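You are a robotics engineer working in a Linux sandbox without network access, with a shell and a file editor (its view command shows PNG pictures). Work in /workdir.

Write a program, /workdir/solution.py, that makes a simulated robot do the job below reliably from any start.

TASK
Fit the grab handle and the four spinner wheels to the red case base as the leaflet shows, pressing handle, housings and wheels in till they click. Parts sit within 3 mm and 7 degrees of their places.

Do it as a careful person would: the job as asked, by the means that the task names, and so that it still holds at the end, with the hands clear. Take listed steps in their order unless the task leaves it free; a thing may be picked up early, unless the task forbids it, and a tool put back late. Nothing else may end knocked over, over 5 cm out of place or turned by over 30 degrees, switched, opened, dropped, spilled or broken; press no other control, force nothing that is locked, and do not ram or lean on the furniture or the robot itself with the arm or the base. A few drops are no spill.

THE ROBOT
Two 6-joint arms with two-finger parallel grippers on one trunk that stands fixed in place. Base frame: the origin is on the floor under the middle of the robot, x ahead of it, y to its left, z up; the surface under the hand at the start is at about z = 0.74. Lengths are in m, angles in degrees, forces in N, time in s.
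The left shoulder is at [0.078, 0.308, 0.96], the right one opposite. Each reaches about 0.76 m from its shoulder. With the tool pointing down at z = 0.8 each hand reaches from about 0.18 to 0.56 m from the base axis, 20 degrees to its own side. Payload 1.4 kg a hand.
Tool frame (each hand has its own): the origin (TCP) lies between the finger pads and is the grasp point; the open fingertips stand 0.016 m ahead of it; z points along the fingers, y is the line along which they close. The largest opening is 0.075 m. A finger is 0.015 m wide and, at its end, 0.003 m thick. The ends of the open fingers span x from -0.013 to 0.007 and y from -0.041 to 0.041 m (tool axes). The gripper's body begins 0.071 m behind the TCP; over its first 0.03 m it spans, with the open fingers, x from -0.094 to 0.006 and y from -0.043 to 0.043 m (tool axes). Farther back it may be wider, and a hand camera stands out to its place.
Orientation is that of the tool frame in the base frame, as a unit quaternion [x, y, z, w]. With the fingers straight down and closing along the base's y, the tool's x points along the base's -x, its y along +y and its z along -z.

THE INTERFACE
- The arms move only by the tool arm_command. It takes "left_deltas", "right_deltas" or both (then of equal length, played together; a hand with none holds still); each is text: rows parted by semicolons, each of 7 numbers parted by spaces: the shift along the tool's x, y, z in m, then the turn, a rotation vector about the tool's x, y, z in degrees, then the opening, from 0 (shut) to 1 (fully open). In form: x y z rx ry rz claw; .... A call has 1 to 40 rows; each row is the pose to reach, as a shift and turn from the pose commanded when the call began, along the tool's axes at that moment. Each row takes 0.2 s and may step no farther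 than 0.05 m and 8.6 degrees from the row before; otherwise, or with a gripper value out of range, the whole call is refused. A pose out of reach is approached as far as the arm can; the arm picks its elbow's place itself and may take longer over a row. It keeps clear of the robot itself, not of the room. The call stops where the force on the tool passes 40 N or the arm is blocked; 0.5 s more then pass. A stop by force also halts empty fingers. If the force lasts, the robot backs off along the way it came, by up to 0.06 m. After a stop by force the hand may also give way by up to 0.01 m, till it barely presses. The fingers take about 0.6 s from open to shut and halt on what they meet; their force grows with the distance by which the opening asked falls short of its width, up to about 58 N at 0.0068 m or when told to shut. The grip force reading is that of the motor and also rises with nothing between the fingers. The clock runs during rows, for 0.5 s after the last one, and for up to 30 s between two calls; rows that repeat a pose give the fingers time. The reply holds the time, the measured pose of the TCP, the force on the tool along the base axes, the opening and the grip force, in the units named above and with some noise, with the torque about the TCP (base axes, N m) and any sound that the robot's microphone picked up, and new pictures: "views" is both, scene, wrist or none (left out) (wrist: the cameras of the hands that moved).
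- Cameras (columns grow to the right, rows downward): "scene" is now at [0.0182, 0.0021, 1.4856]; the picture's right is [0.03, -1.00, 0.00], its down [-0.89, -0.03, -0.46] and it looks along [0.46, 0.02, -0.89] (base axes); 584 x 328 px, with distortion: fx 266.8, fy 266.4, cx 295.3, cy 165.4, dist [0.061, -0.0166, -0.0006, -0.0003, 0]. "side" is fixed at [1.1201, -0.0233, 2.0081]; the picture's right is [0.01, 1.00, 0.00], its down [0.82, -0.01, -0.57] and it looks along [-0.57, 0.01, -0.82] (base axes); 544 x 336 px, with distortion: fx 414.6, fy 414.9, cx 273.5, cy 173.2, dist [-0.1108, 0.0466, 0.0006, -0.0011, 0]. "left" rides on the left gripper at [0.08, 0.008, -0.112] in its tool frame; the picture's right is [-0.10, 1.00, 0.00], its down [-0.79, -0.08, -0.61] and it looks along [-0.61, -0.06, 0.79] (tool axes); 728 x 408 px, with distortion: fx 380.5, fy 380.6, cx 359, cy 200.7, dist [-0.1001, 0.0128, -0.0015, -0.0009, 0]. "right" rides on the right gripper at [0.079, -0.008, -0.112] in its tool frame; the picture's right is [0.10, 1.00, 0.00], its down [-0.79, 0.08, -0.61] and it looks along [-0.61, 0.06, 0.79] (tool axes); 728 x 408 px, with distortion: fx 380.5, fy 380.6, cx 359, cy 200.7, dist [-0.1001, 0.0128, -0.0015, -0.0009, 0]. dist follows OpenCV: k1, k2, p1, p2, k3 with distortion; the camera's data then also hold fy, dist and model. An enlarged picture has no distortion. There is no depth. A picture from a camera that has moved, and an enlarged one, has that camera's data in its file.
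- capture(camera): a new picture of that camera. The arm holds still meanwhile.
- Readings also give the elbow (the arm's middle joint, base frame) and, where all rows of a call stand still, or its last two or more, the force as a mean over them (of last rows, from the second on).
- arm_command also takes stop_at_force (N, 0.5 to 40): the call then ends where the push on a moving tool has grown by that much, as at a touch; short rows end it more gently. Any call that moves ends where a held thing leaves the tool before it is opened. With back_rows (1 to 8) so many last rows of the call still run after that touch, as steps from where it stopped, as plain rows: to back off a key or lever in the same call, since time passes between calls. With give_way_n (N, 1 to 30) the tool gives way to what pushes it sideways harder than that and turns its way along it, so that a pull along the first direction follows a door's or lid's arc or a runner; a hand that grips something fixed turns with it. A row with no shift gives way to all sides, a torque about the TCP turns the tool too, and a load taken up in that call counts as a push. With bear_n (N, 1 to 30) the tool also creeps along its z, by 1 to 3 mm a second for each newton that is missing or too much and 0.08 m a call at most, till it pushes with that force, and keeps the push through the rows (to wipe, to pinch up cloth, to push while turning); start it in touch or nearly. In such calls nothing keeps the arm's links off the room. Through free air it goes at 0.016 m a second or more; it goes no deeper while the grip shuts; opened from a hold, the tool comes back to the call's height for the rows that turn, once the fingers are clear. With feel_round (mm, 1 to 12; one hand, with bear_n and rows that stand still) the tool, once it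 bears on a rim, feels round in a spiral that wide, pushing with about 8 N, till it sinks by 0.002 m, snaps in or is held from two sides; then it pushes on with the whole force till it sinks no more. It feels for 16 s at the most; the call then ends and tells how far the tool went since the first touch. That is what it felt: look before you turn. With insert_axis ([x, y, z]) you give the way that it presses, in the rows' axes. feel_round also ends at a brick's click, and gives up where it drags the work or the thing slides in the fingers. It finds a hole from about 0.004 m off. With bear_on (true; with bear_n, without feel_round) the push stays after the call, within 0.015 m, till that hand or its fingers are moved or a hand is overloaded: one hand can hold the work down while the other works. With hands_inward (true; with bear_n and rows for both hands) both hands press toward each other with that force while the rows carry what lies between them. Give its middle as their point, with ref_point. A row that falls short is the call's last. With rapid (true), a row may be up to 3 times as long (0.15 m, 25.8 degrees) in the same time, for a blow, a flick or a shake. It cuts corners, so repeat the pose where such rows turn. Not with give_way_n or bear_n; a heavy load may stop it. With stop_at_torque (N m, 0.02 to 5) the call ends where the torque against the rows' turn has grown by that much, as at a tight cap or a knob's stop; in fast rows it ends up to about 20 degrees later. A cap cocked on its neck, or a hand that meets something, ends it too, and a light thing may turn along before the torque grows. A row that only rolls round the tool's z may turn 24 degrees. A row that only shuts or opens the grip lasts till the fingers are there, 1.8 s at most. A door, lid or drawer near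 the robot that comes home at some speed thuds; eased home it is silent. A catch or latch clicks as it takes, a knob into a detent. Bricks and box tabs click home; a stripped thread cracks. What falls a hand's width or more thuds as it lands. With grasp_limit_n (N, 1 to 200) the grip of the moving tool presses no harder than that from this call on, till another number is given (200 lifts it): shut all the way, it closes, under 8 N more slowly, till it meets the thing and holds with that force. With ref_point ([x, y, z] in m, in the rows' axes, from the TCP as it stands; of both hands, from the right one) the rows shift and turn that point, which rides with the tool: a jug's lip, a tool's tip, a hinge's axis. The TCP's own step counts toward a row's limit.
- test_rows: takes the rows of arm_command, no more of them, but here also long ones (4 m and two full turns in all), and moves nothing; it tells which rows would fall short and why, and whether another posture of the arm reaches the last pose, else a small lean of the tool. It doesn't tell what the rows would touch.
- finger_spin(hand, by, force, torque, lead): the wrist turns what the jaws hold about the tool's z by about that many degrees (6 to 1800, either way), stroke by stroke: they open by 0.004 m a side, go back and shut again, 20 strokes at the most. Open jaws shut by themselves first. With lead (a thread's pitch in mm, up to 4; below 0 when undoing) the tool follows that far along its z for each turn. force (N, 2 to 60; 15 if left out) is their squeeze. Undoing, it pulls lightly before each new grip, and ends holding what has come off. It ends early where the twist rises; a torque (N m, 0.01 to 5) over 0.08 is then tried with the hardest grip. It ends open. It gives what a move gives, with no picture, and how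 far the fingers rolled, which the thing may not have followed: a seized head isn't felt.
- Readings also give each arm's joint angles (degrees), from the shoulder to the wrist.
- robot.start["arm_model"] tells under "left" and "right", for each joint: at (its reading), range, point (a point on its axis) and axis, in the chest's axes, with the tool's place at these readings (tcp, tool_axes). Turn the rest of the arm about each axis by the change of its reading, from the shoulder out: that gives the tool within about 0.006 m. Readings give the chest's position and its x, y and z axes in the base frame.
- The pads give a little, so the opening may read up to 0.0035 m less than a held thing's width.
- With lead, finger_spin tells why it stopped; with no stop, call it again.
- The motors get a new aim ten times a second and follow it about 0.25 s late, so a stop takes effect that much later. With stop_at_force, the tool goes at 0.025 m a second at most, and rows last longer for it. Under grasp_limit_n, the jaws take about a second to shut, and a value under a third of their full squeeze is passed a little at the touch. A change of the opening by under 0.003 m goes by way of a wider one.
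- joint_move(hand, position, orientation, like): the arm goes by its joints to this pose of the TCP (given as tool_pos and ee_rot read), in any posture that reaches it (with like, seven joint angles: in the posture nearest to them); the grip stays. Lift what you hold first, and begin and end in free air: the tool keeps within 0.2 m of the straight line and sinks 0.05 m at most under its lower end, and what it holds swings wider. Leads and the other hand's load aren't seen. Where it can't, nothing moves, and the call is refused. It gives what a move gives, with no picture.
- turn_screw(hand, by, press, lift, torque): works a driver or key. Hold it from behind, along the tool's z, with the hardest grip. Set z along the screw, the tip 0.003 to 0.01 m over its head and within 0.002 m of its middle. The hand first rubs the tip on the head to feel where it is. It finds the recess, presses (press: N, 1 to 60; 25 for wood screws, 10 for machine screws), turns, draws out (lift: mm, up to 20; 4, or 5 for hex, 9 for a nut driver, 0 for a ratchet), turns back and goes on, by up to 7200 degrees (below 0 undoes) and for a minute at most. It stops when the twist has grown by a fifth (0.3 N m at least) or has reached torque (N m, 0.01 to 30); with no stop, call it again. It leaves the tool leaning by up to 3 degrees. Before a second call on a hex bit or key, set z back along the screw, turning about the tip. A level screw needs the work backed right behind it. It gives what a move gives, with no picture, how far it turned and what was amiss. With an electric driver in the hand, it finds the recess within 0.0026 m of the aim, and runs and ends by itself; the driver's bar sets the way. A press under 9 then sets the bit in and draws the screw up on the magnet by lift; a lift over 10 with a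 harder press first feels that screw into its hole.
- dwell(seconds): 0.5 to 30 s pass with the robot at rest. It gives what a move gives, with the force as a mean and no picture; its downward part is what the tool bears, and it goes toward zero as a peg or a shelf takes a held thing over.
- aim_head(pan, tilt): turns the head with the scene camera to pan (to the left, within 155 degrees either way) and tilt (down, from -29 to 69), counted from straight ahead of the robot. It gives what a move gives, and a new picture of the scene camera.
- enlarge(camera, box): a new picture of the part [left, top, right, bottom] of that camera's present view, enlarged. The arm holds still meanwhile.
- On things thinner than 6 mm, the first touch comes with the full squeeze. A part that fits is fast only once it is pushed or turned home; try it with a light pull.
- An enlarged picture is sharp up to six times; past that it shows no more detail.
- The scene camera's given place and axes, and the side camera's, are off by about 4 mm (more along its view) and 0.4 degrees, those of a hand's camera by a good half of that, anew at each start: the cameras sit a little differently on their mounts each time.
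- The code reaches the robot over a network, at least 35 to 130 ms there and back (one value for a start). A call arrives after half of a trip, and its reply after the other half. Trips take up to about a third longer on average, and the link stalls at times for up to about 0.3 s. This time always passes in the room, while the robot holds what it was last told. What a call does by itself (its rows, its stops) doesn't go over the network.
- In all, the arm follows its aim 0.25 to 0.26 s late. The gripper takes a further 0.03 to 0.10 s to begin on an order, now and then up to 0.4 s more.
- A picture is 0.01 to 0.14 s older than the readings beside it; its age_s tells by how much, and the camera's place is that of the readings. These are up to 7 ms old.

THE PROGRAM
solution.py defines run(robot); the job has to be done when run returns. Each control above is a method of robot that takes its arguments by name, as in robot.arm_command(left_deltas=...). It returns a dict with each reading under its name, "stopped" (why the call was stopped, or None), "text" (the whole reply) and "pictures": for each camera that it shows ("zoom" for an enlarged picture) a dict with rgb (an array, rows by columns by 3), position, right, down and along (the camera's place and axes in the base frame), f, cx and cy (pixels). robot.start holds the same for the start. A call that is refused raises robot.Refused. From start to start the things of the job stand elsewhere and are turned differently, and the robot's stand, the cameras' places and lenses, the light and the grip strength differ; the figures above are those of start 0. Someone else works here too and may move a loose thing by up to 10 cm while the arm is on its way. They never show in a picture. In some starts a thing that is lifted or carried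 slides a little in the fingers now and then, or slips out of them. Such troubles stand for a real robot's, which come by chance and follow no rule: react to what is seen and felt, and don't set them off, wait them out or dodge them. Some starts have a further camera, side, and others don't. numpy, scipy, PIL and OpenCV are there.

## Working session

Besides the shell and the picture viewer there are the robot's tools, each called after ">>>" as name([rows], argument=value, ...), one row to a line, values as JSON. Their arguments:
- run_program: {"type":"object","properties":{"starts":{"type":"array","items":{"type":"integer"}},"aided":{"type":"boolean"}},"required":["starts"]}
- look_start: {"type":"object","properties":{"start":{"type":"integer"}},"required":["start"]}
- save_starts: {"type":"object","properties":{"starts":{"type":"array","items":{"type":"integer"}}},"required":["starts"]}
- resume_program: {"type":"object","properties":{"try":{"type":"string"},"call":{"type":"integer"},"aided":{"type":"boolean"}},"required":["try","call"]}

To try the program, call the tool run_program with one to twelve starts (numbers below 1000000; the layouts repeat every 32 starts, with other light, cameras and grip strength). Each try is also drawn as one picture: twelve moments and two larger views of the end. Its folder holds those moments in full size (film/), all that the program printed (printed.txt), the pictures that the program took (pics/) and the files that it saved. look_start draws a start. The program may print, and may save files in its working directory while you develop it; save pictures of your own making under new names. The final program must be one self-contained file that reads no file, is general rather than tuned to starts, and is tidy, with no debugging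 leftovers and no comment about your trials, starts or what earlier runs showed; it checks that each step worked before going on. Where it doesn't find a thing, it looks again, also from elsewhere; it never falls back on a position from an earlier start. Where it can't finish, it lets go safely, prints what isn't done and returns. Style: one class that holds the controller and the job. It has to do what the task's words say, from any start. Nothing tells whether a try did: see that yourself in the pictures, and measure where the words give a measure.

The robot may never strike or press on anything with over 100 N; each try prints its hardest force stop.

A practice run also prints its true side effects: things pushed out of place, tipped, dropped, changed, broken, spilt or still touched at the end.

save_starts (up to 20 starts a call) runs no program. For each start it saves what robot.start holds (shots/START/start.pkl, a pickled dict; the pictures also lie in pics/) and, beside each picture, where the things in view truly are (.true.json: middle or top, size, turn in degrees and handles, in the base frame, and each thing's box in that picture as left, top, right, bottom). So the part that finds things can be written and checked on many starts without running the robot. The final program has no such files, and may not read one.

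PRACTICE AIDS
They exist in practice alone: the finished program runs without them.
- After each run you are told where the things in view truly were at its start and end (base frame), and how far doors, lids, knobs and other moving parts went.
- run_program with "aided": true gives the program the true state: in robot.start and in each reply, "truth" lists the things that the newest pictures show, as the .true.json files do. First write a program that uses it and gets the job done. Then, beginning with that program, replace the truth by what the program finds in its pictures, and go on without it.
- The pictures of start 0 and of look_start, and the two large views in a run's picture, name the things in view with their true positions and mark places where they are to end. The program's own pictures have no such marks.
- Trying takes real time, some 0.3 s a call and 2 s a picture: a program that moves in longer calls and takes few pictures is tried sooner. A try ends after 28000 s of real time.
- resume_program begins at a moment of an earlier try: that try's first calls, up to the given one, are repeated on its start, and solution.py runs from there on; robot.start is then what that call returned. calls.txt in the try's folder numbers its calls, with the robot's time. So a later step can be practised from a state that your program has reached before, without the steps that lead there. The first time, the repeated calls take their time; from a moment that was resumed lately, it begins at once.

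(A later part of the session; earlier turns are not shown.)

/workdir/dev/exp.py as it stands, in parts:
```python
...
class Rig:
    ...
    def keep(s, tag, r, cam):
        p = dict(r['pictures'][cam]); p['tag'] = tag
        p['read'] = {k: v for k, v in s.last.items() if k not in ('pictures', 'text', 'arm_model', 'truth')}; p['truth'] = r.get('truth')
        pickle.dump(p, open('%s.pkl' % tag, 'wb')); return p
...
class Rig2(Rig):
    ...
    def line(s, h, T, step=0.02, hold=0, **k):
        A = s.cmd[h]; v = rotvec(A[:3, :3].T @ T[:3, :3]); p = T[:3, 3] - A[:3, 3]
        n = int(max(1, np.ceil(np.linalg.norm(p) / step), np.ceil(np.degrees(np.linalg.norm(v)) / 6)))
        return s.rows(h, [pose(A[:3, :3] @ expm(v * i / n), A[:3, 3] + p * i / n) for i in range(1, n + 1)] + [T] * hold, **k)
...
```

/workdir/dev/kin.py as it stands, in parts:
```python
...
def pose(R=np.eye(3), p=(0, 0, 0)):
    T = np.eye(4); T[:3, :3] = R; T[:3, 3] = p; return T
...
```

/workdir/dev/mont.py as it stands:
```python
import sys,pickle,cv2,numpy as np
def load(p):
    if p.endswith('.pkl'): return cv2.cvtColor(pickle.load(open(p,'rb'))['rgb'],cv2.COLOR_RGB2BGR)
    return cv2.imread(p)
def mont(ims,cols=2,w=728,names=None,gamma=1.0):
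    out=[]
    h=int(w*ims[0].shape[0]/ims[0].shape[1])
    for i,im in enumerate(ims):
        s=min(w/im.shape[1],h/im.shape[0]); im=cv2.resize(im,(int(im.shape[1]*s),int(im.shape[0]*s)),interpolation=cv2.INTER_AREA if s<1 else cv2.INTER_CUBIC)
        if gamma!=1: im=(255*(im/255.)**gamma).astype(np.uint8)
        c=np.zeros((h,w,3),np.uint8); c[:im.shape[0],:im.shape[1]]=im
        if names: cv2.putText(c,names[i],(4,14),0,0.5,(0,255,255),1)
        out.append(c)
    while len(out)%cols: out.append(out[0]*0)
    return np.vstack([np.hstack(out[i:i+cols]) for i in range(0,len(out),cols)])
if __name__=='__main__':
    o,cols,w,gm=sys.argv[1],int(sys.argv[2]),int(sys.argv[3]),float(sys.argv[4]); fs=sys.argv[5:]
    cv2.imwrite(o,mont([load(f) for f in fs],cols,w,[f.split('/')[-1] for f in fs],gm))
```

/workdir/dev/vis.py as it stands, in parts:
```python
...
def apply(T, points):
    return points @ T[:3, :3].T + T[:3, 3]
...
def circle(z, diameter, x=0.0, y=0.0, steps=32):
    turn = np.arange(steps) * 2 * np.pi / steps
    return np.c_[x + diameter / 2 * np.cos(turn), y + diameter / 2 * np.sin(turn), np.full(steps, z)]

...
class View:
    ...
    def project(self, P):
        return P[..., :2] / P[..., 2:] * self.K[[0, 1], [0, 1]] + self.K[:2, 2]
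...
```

View /tmp/v/a.png

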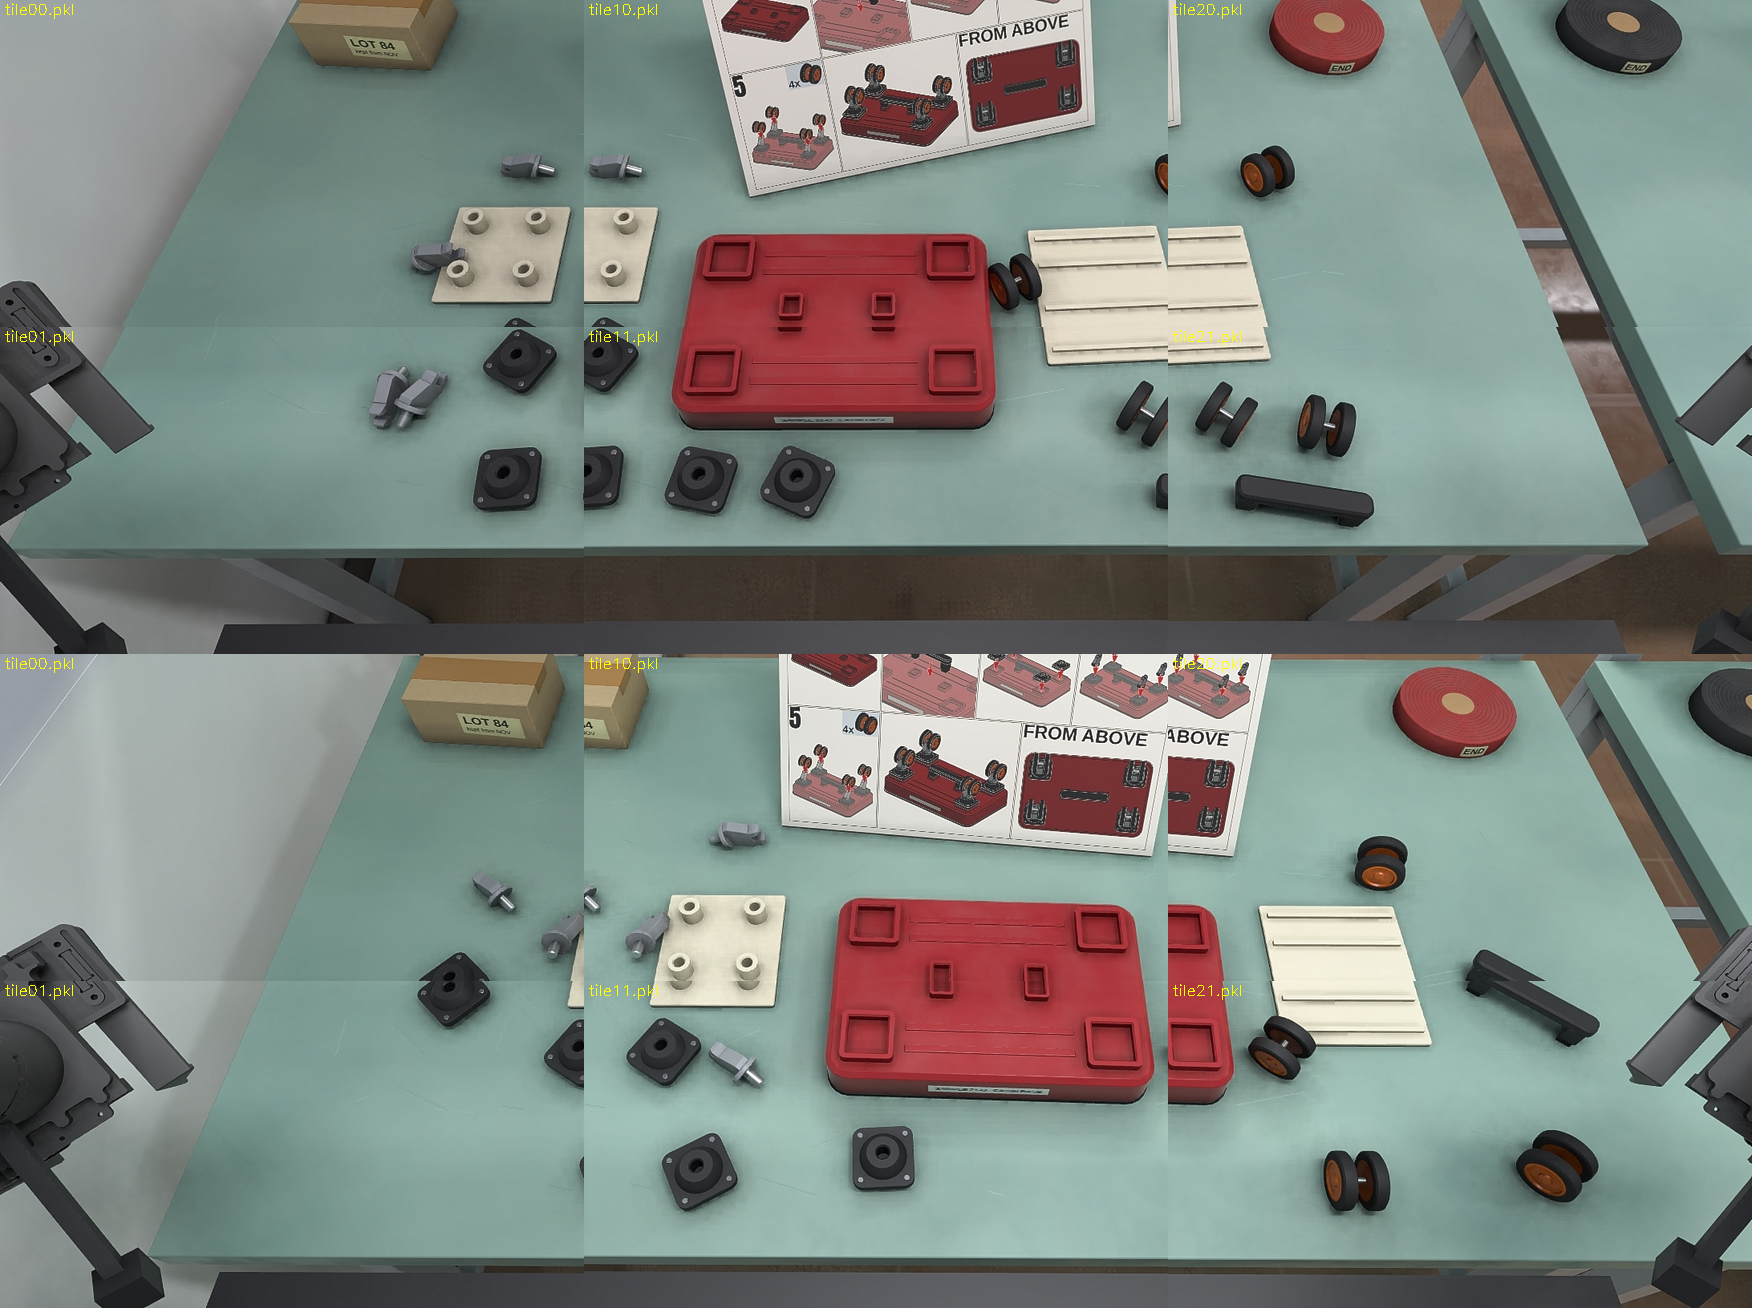

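View /tmp/v/b.png

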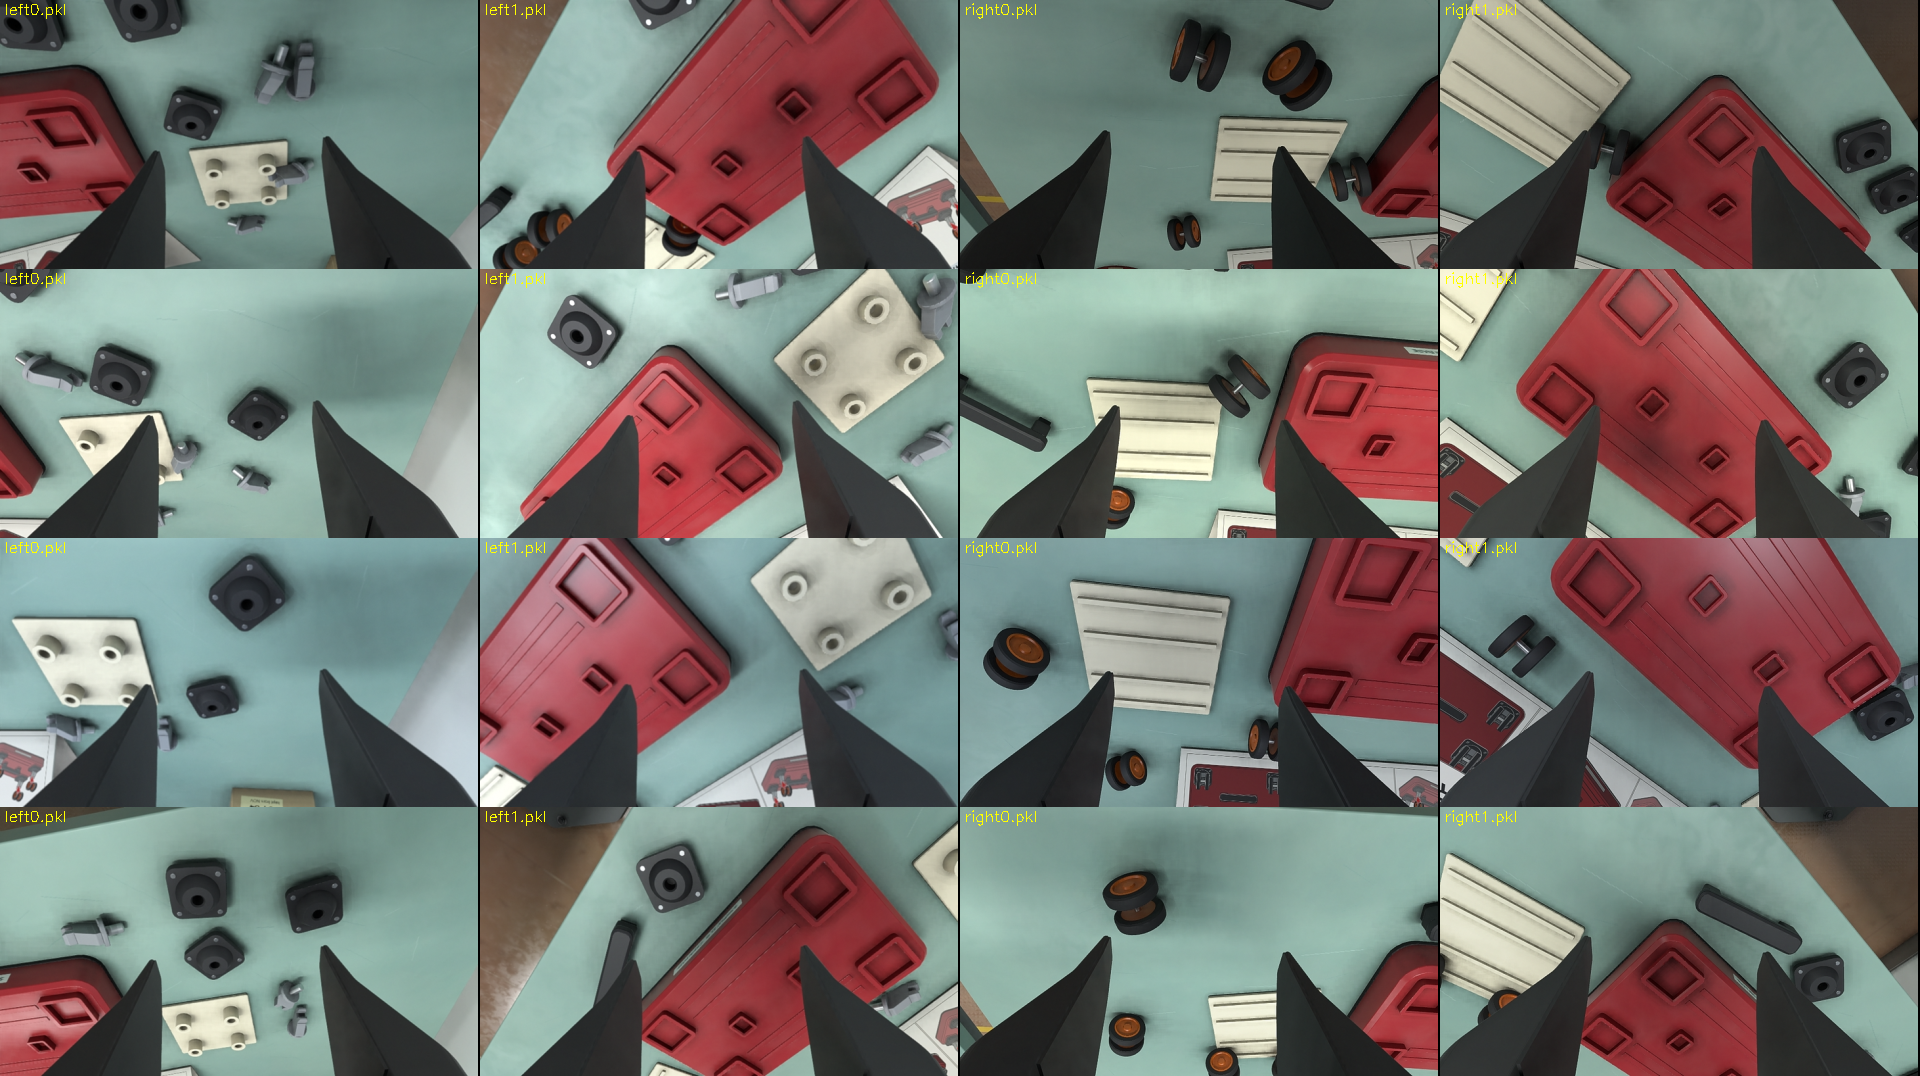

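```bash
cd /workdir; cat dev/bundle.py; python3 - <<'E'
import json,glob,pickle
for n in (0,1,5,9):
    t=json.load(open(f'shots/{n}/pics/000_side.true.json')) if glob.glob(f'shots/{n}/pics/000_side.true.json') else json.load(open(f'shots/{n}/pics/000_scene.true.json'))
    t=t if isinstance(t,list) else t.get('things',t)
    for o in t:
        if not any(k in o['name'] for k in ('fork ','housing','wheel ')) or 'stand' in o['name']: print(n,{k:v for k,v in o.items() if k!='box'})
p=pickle.load(open('runs/006_start1/left0.pkl','rb'))
print({k:v for k,v in p.items() if k not in('rgb','truth')})
E
ls runs/003_start0 runs/004_start0 runs/005_start0 | tr '\n' ' ' | cut -c1-2500
```

```text
from models import *
def bundle(build, par, free, views, Ts, screens, iters=8, win=(4,3,2.5,2,1.5,1.2,1.2,1.2), refit=None, sig=1.0, verbose=True):
    par=dict(par); p0=np.array([par[k] for k in free],float)
    for it in range(iters):
        S=build(par); Sd=[build({**par,k:par[k]+0.02}) for k in free]; m=len(free)
        A=np.eye(m)/sig**2; b=(p0-np.array([par[k] for k in free]))/sig**2; keep=[]; w_=win[min(it,len(win)-1)]; tot=[]
        for i,v in enumerate(views):
            if refit is not None and it in (0,2,4): Ts[i]=fit(v,S,Ts[i],refit,screens[i],passes=2)[0]
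            e,sh,col,_=v.samples(S,Ts[i],screens[i],spacing=3.0,most=1500)
            uv,nr,J=v.lines(S,Ts[i],e,sh)
            G=np.array([np.sum((v.lines(s,Ts[i],e,sh)[0]-uv)*nr,1)/0.02 for s in Sd]).T
            st,pl=v.evidence(uv,nr,col,10)
            k=np.argmax(st*np.exp(-.5*(pl/w_)**2),1); r=pl[np.arange(len(k)),k]; w=(st[np.arange(len(k)),k]*np.exp(-.5*(r/w_)**2))
            tot.append(w.mean())
            Hpp=J.T@(J*w[:,None])+np.diag([1e4]*3+[1e2]*3); Hpg=J.T@(G*w[:,None]); Hi=np.linalg.inv(Hpp); gp=J.T@(w*r)
            A+=G.T@(G*w[:,None])-Hpg.T@Hi@Hpg; b+=G.T@(w*r)-Hpg.T@Hi@gp; keep.append((Hi,gp,Hpg))
        d=np.linalg.solve(A,b)
        for k,x in zip(free,d): par[k]+=x
        for i,(Hi,gp,Hpg) in enumerate(keep): Ts[i]=nudge(Ts[i],Hi@(gp-Hpg@d))
    if verbose:
        print('support',np.round(tot,2)); print({k:round(float(par[k]),2) for k in free}); print('sd',np.round(np.sqrt(np.diag(np.linalg.inv(A))),2))
    return par
def toolT(p,h): return pose(Rotation.from_quat(p['read'][h+'_ee_rot']).as_matrix(),p['read'][h+'_tool_pos'])
def fscreen(p,h,pad=2.0):
    from exp import CAM
    return [apply(inv(CAM[h]),fingers(p['read'][h+'_width'],pad).faces)]
def cov(t,r): return np.diag(np.r_[[t]*3,[np.radians(r)]*3]**2)
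def about(T,pivot,t,r):
    """covariance in the object's axes for a camera-frame error that turns about pivot (camera frame)"""
    c=apply(inv(T),np.array(pivot,float)); K=np.cross(np.eye(3),c)
    M=np.block([[np.eye(3),K],[np.zeros((3,3)),np.eye(3)]])
    return M@cov(t,r)@M.T
0 {'name': 'red case base', 'centre': [0.413, -0.001, 0.767], 'size': [0.302, 0.192, 0.053], 'yaw': -90.0, 'tilt': 0, 'foot_top_z': [0.74, 0.793]}
0 {'name': 'twin wheel', 'centre': [0.243, -0.069, 0.765], 'size': [0.038, 0.05, 0.05], 'yaw': -99.0, 'tilt': 0, 'foot_top_z': [0.74, 0.79]}
0 {'name': 'twin wheel', 'centre': [0.327, -0.32, 0.765], 'size': [0.038, 0.05, 0.05], 'yaw': 123.0, 'tilt': 158, 'foot_top_z': [0.732, 0.797]}
0 {'name': 'twin wheel', 'centre': [0.462, -0.424, 0.765], 'size': [0.038, 0.05, 0.05], 'yaw': -108.0, 'tilt': 0, 'foot_top_z': [0.74, 0.79]}
0 {'name': 'twin wheel', 'centre': [0.597, -0.403, 0.765], 'size': [0.038, 0.05, 0.05], 'yaw': -158.0, 'tilt': 0, 'foot_top_z': [0.74, 0.79]}
0 {'name': 'grab handle', 'centre': [0.286, -0.278, 0.758], 'size': [0.116, 0.022, 0.037], 'yaw': 88.0, 'tilt': 0, 'foot_top_z': [0.74, 0.777]}
0 {'name': 'wheel stand', 'centre': [0.473, -0.277, 0.745], 'size': [0.144, 0.152, 0.01], 'yaw': -84.0, 'tilt': 0, 'foot_top_z': [0.74, 0.75]}
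0 {'name': 'fork stand', 'centre': [0.498, 0.272, 0.752], 'size': [0.124, 0.124, 0.025], 'yaw': -107.0, 'tilt': 0, 'foot_top_z': [0.74, 0.765]}
1 {'name': 'red case base', 'centre': [0.455, 0.08, 0.767], 'size': [0.302, 0.192, 0.053], 'yaw': -90.0, 'tilt': 0, 'foot_top_z': [0.74, 0.793]}
1 {'name': 'twin wheel', 'centre': [0.498, -0.098, 0.765], 'size': [0.038, 0.05, 0.05], 'yaw': -64.0, 'tilt': 124, 'foot_top_z': [0.73, 0.799]}
1 {'name': 'twin wheel', 'centre': [0.353, -0.3, 0.765], 'size': [0.038, 0.05, 0.05], 'yaw': -107.0, 'tilt': 0, 'foot_top_z': [0.74, 0.79]}
1 {'name': 'twin wheel', 'centre': [0.364, -0.211, 0.765], 'size': [0.038, 0.05, 0.05], 'yaw': 53.0, 'tilt': 0, 'foot_top_z': [0.74, 0.79]}
1 {'name': 'twin wheel', 'centre': [0.646, -0.297, 0.765], 'size': [0.038, 0.05, 0.05], 'yaw': -64.0, 'tilt': 0, 'foot_top_z': [0.74, 0.79]}
1 {'name': 'grab handle', 'centre': [0.284, -0.264, 0.758], 'size': [0.116, 0.022, 0.037], 'yaw': -100.0, 'tilt': 0, 'foot_top_z': [0.74, 0.777]}
1 {'name': 'wheel stand', 'centre': [0.506, -0.195, 0.745], 'size': [0.144, 0.152, 0.01], 'yaw': -87.0, 'tilt': 0, 'foot_top_z': [0.74, 0.75]}
1 {'name': 'fork stand', 'centre': [0.55, 0.355, 0.752], 'size': [0.124, 0.124, 0.025], 'yaw': -90.0, 'tilt': 0, 'foot_top_z': [0.74, 0.765]}
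5 {'name': 'red case base', 'centre': [0.355, -0.07, 0.767], 'size': [0.302, 0.192, 0.053], 'yaw': -90.0, 'tilt': 0, 'foot_top_z': [0.74, 0.793]}
5 {'name': 'twin wheel', 'centre': [0.425, -0.481, 0.765], 'size': [0.038, 0.05, 0.05], 'yaw': 141.0, 'tilt': 0, 'foot_top_z': [0.74, 0.79]}
5 {'name': 'twin wheel', 'centre': [0.518, -0.201, 0.765], 'size': [0.038, 0.05, 0.05], 'yaw': 85.0, 'tilt': 0, 'foot_top_z': [0.74, 0.79]}
5 {'name': 'twin wheel', 'centre': [0.609, -0.384, 0.765], 'size': [0.038, 0.05, 0.05], 'yaw': 126.0, 'tilt': 0, 'foot_top_z': [0.74, 0.79]}
5 {'name': 'twin wheel', 'centre': [0.585, -0.458, 0.765], 'size': [0.038, 0.05, 0.05], 'yaw': -8.0, 'tilt': 0, 'foot_top_z': [0.74, 0.79]}
5 {'name': 'grab handle', 'centre': [0.267, -0.321, 0.758], 'size': [0.116, 0.022, 0.037], 'yaw': -94.0, 'tilt': 0, 'foot_top_z': [0.74, 0.777]}
5 {'name': 'wheel stand', 'centre': [0.425, -0.35, 0.745], 'size': [0.144, 0.152, 0.01], 'yaw': -90.0, 'tilt': 0, 'foot_top_z': [0.74, 0.75]}
5 {'name': 'fork stand', 'centre': [0.45, 0.205, 0.752], 'size': [0.124, 0.124, 0.025], 'yaw': -90.0, 'tilt': 0, 'foot_top_z': [0.74, 0.765]}
9 {'name': 'red case base', 'centre': [0.441, 0.111, 0.767], 'size': [0.302, 0.192, 0.053], 'yaw': -37.0, 'tilt': 0, 'foot_top_z': [0.74, 0.793]}
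9 {'name': 'twin wheel', 'centre': [0.687, -0.201, 0.765], 'size': [0.038, 0.05, 0.05], 'yaw': 19.0, 'tilt': 0, 'foot_top_z': [0.74, 0.79]}
9 {'name': 'twin wheel', 'centre': [0.726, -0.112, 0.765], 'size': [0.038, 0.05, 0.05], 'yaw': 170.0, 'tilt': 0, 'foot_top_z': [0.74, 0.79]}
9 {'name': 'twin wheel', 'centre': [0.398, -0.249, 0.765], 'size': [0.038, 0.05, 0.05], 'yaw': 44.0, 'tilt': 0, 'foot_top_z': [0.74, 0.79]}
9 {'name': 'twin wheel', 'centre': [0.489, -0.291, 0.765], 'size': [0.038, 0.05, 0.05], 'yaw': 11.0, 'tilt': 0, 'foot_top_z': [0.74, 0.79]}
9 {'name': 'grab handle', 'centre': [0.382, -0.129, 0.758], 'size': [0.116, 0.022, 0.037], 'yaw': 58.0, 'tilt': 0, 'foot_top_z': [0.74, 0.777]}
9 {'name': 'fork stand', 'centre': [0.55, 0.405, 0.752], 'size': [0.124, 0.124, 0.025], 'yaw': -90.0, 'tilt': 0, 'foot_top_z': [0.74, 0.765]}
9 {'name': 'wheel stand', 'centre': [0.525, -0.15, 0.745], 'size': [0.144, 0.152, 0.01], 'yaw': -90.0, 'tilt': 0, 'foot_top_z': [0.74, 0.75]}
{'position': array([0.2103, 0.3758, 1.0327]), 'right': array([0.0846, 0.9963, 0.0168]), 'down': array([ 0.6669, -0.0692,  0.7419]), 'along': array([ 0.7403, -0.0516, -0.6702]), 'f': 492.4, 'cx': 361.3, 'cy': 281.8, 'age_s': 0.042, 'tag': 'left0', 'read': {'stopped': None, 'clock': 8.9, 'left_tool_pos': [0.3076, 0.368, 0.9359], 'left_ee_rot': [-0.007, 0.996, 0.001, 0.089], 'left_contact_force': [-1.4, 0.7, -1.3], 'left_ft_torque': [-0.05, 0.02, -0.03], 'left_width': 0.0748, 'left_grasp_force': 0.1, 'left_joint angles': [-14.6, -2.4, 0.0, 116.0, 56.5, 87.6, -13.7], 'left_elbow': [0.0656, 0.3002, 1.2232], 'right_tool_pos': [0.2285, -0.4703, 0.9803], 'right_ee_rot': [0.362, 0.868, -0.133, 0.313], 'right_contact_force': [0.3, 0.0, 2.0], 'right_ft_torque': [0.02, 0.05, -0.05], 'right_width': 0.0749, 'right_grasp_force':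 0.1, 'right_joint angles': [-45.0, -35.2, 0.0, 135.1, 40.3, 90.4, 0.1], 'right_elbow': [-0.0344, -0.2073, 1.1746], "left joints allow a turn about the tool's z of": [110.0, -140.0], 'chest position': [-0.0001, 0.0002, 0.96], 'chest axes': [[1.0, 0.0, 0.0], [0.0, 1.0, 0.0], [0.0, 0.0, 1.0]], 'head pan, tilt': [0.1, 56.0]}}
runs/003_start0: base1.pkl base1z.pkl calls.txt film film.png forkA0.pkl forkA0z.pkl forkA1.pkl forkA1z.pkl forkA2.pkl forkA2z.pkl forkA3.pkl forkA3z.pkl handle0.pkl handle0z.pkl handle1.pkl handle1z.pkl handle2.pkl handle2z.pkl hous0.pkl hous0z.pkl hous1.pkl hous1z.pkl pics printed.txt solution.py wheel1.pkl wheel1z.pkl wheel2.pkl wheel2z.pkl  runs/004_start0: calls.txt film film.png fork_own.pkl fork_pre.pkl fork_s0_135.pkl fork_s0_180.pkl fork_s0_225.pkl hous_own.pkl hous_pre.pkl hous_s0_135.pkl hous_s0_180.pkl hous_s0_225.pkl hous_s0_45.pkl hous_s0_90.pkl pics printed.txt solution.py  runs/005_start0: base_scene.pkl calls.txt film film.png forkC0.pkl forkC1.pkl forkC2.pkl forkC3.pkl forkC4.pkl forkC5.pkl handle_own.pkl handle_s0_135.pkl handle_s0_180.pkl handle_s0_225.pkl handle_s0_270.pkl handle_s0_315.pkl left_pose00.pkl left_pose01.pkl left_pose02.pkl left_pose03.pkl left_pose04.pkl left_pose05.pkl left_pose06.pkl left_pose07.pkl left_pose08.pkl left_pose09.pkl left_pose10.pkl left_pose11.pkl left_pose12.pkl left_pose13.pkl left_pose14.pkl left_pose15.pkl left_pose16.pkl left_pose17.pkl left_pose18.pkl left_pose19.pkl left_pose20.pkl left_pose21.pkl left_stair0_00.pkl left_stair0_01.pkl left_stair0_02.pkl left_stair0_03.pkl left_stair0_04.pkl left_stair0_05.pkl left_stair0_06.pkl left_stair0_07.pkl left_stair0_08.pkl left_stair0_09.pkl left_stair0_10.pkl left_stair0_11.pkl left_stair0_12.pkl left_stair0_13.pkl left_stair0_14.pkl left_stair0_15.pkl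 left_stair0_16.pkl left_stair0_17.pkl left_stair0_18.pkl left_stair0_19.pkl left_stair1_00.pkl left_stair1_01.pkl left_stair1_02.pkl left_stair1_03.pkl left_stair1_04.pkl left_stair1_05.pkl left_stair1_06.pkl left_stair1_07.pkl left_stair1_08.pkl left_stair1_09.pkl left_stair1_10.pkl left_stair1_11.pkl left_stair1_12.pkl left_stair1_13.pkl left_stair1_14.pkl left_stair1_15.pkl left_stair1_16.pkl left_stair1_17.pkl left_stair1_18.pkl left_stair1_19.pkl left_stair2_00.pkl left_stair2_01.pkl left_stair2_02.pkl left_stair2_03.pkl left_stair2_04.pkl left_stair2_05.pkl left_stair2_06.pkl left_stair2_07.pkl left_stair2_08.pkl left_stair2_09.pkl left_stair2_10.pkl left_stair2_11.pkl left_stair2_12.pkl left_stair2_13.pkl left_stair2_14.pkl left_stair2_15.pkl left_stair2_16.pkl left_stair2_17.pkl left_stair2_18.pkl left_stair2_19.pkl left_stair3_00.pkl left_stair3_01.pkl left_stair3_02.pkl left_stair3_03.pkl left_stair3_04.pkl left_stair3_05.pkl left_stair3_06.pkl left_stair3_07.pkl left_stair3_08.pkl left_stair3_09
```

```bash
cd /workdir; python3 dev/mont.py /tmp/v/a.png 2 900 0.5 runs/006_start2/{left0,right0}.pkl shots/3/pics/000_left.png shots/4/pics/000_right.png
```

```text
(no output)
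```

View /tmp/v/a.png

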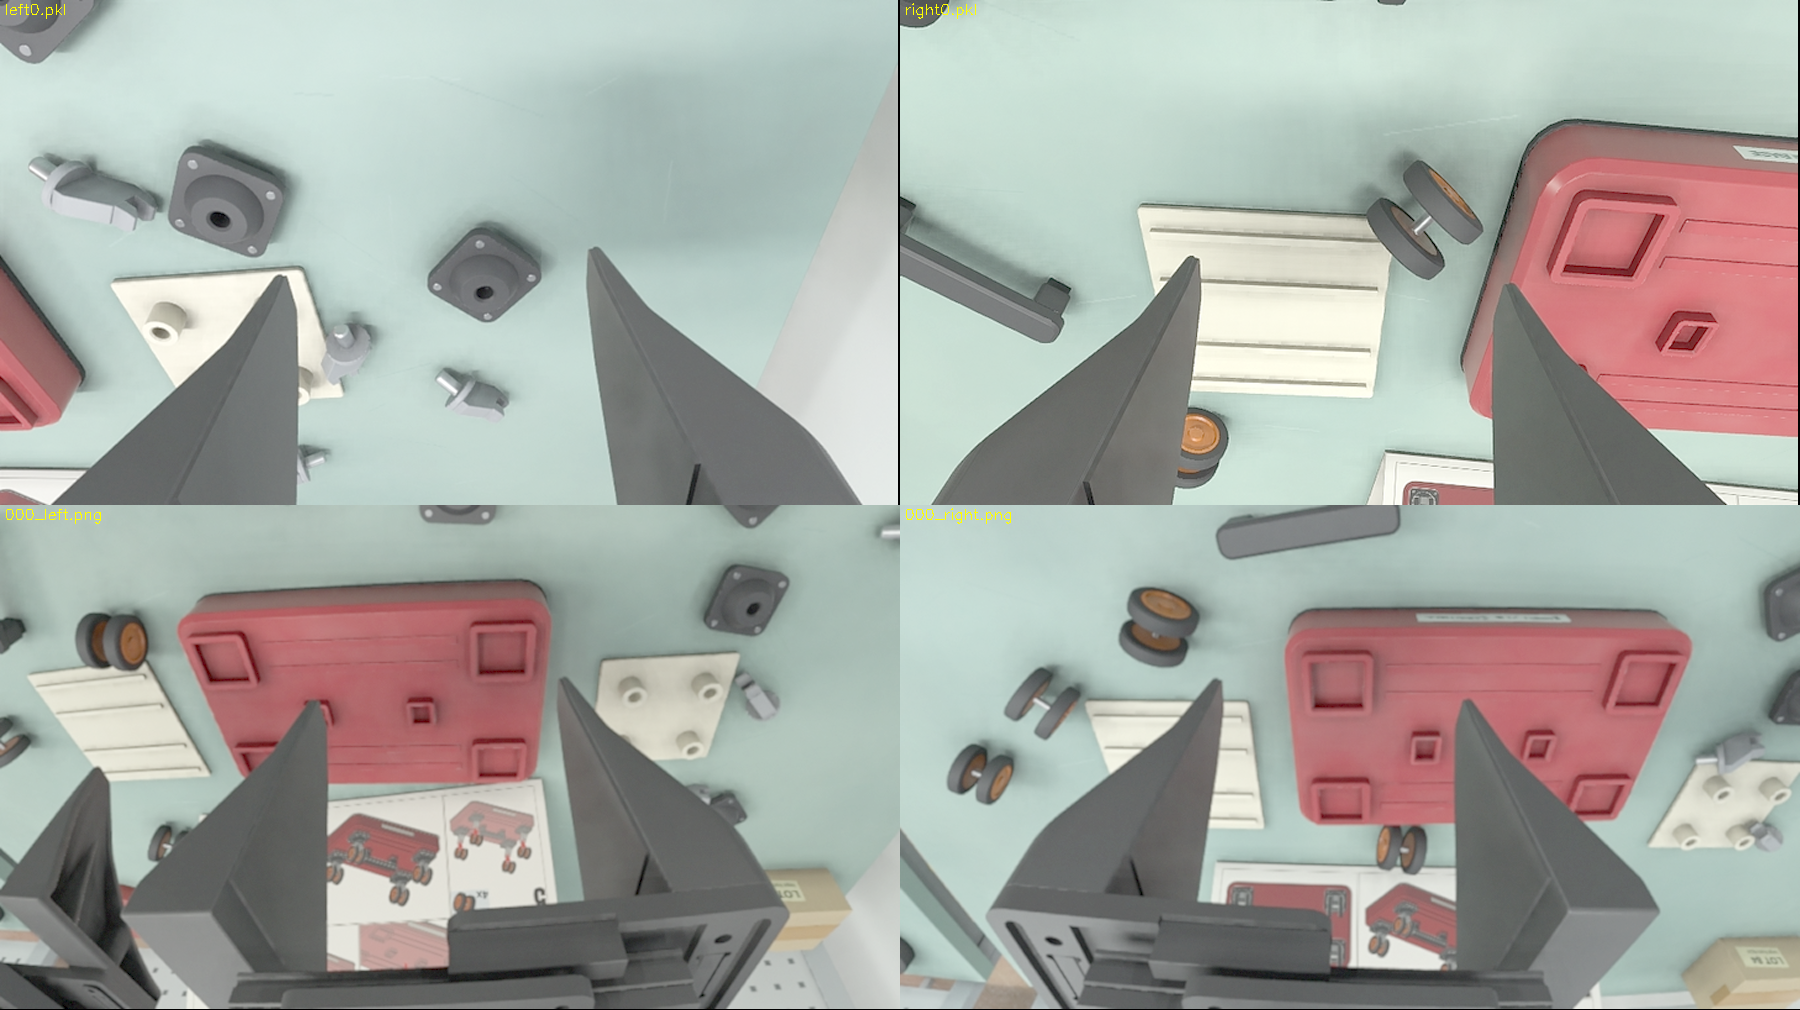

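```bash
cd /workdir; cat > /tmp/f1.py <<'E'
import sys; sys.path.insert(0,'dev')
from bundle import *; from exp import CAM
import pickle
S=4
out={k:np.full((130*S*2,130*S*2//1,3),255,np.uint8) for k in range(2)}
def P(z,x): return int((x+70)*8),int((z+70)*8)
can=[np.full((760,760,3),255,np.uint8) for _ in range(4)]
for n in range(16):
    st=pickle.load(open(f'shots/{n}/start.pkl','rb'))
    for h in SIGN:
        p=st['pictures'][h]; v=View(p); T=pose(Rotation.from_quat(st[h+'_ee_rot']).as_matrix(),st[h+'_tool_pos'])
        M=inv(T)@v.T
        if n==0: print(h,M.round(4), st[h+'_width'])
        M=CAM[h]
        rgb=cv2.GaussianBlur(v.rgb,(0,0),.7).astype(float)
        dark=(rgb.max(2)<70)&(rgb[...,0]<1.5*rgb[...,1]+5)
        for side in (0,1):
            s=-1 if side==0 else 1
            seed=v.project(apply(inv(M),np.array([-5,s*39.,-20])/1000)).astype(int)
            nl,lab=cv2.connectedComponents(dark.astype(np.uint8)); m=lab==lab[seed[1],seed[0]]
            for r in range(120,330):
                c0=v.project(apply(inv(M),np.array([0,0,0.])))[0]
                cols=np.flatnonzero(m[r]); cols=cols[(cols-c0)*s>0]
                if not len(cols): continue
                inner=cols[np.argmin(cols*s)]; k=inner
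                while 0<k<727 and m[r,k]: k+=s
                for u,which in ((inner-.5*s,0),(k-.5*s,1)):
                    d=M[:3,:3]@v.ray([u,r]); o=M[:3,3]
                    if which==0: X=(o+d*(s*st[h+'_width']/2-o[1])/d[1])*1000; a=X[0]
                    else: X=(o+d*(0.005-o[0])/d[0])*1000; a=abs(X[1])-37.5-40
                    q=P(X[2],a)
                    if 0<=q[0]<760 and 0<=q[1]<760: cv2.circle(can[side*2+which],q,1,(255,0,0) if h=='left' else (0,0,255),-1)
for c in can:
    for t in range(-70,25,10):
        cv2.line(c,P(t,-70),P(t,25),(180,180,180)); cv2.line(c,P(-70,t),P(25,t),(180,180,180)); cv2.putText(c,str(t),P(t,-69),0,.4,(0,0,0)); cv2.putText(c,str(t),P(-68,t),0,.4,(0,0,0))
cv2.imwrite('/tmp/v/a.png',np.vstack([np.hstack(can[:2]),np.hstack(can[2:])]))
E
python3 /tmp/f1.py
```

```text
left [[-0.0996 -0.7868 -0.6091  0.0789]
 [ 0.995  -0.0794 -0.0602  0.0091]
 [-0.001  -0.612   0.7908 -0.1122]
 [ 0.      0.      0.      1.    ]] 0.0751
right [[ 9.640e-02 -7.872e-01 -6.091e-01  7.960e-02]
 [ 9.953e-01  7.610e-02  5.920e-02 -7.700e-03]
 [-3.000e-04 -6.120e-01  7.909e-01 -1.117e-01]
 [ 0.000e+00  0.000e+00  0.000e+00  1.000e+00]] 0.0747
```

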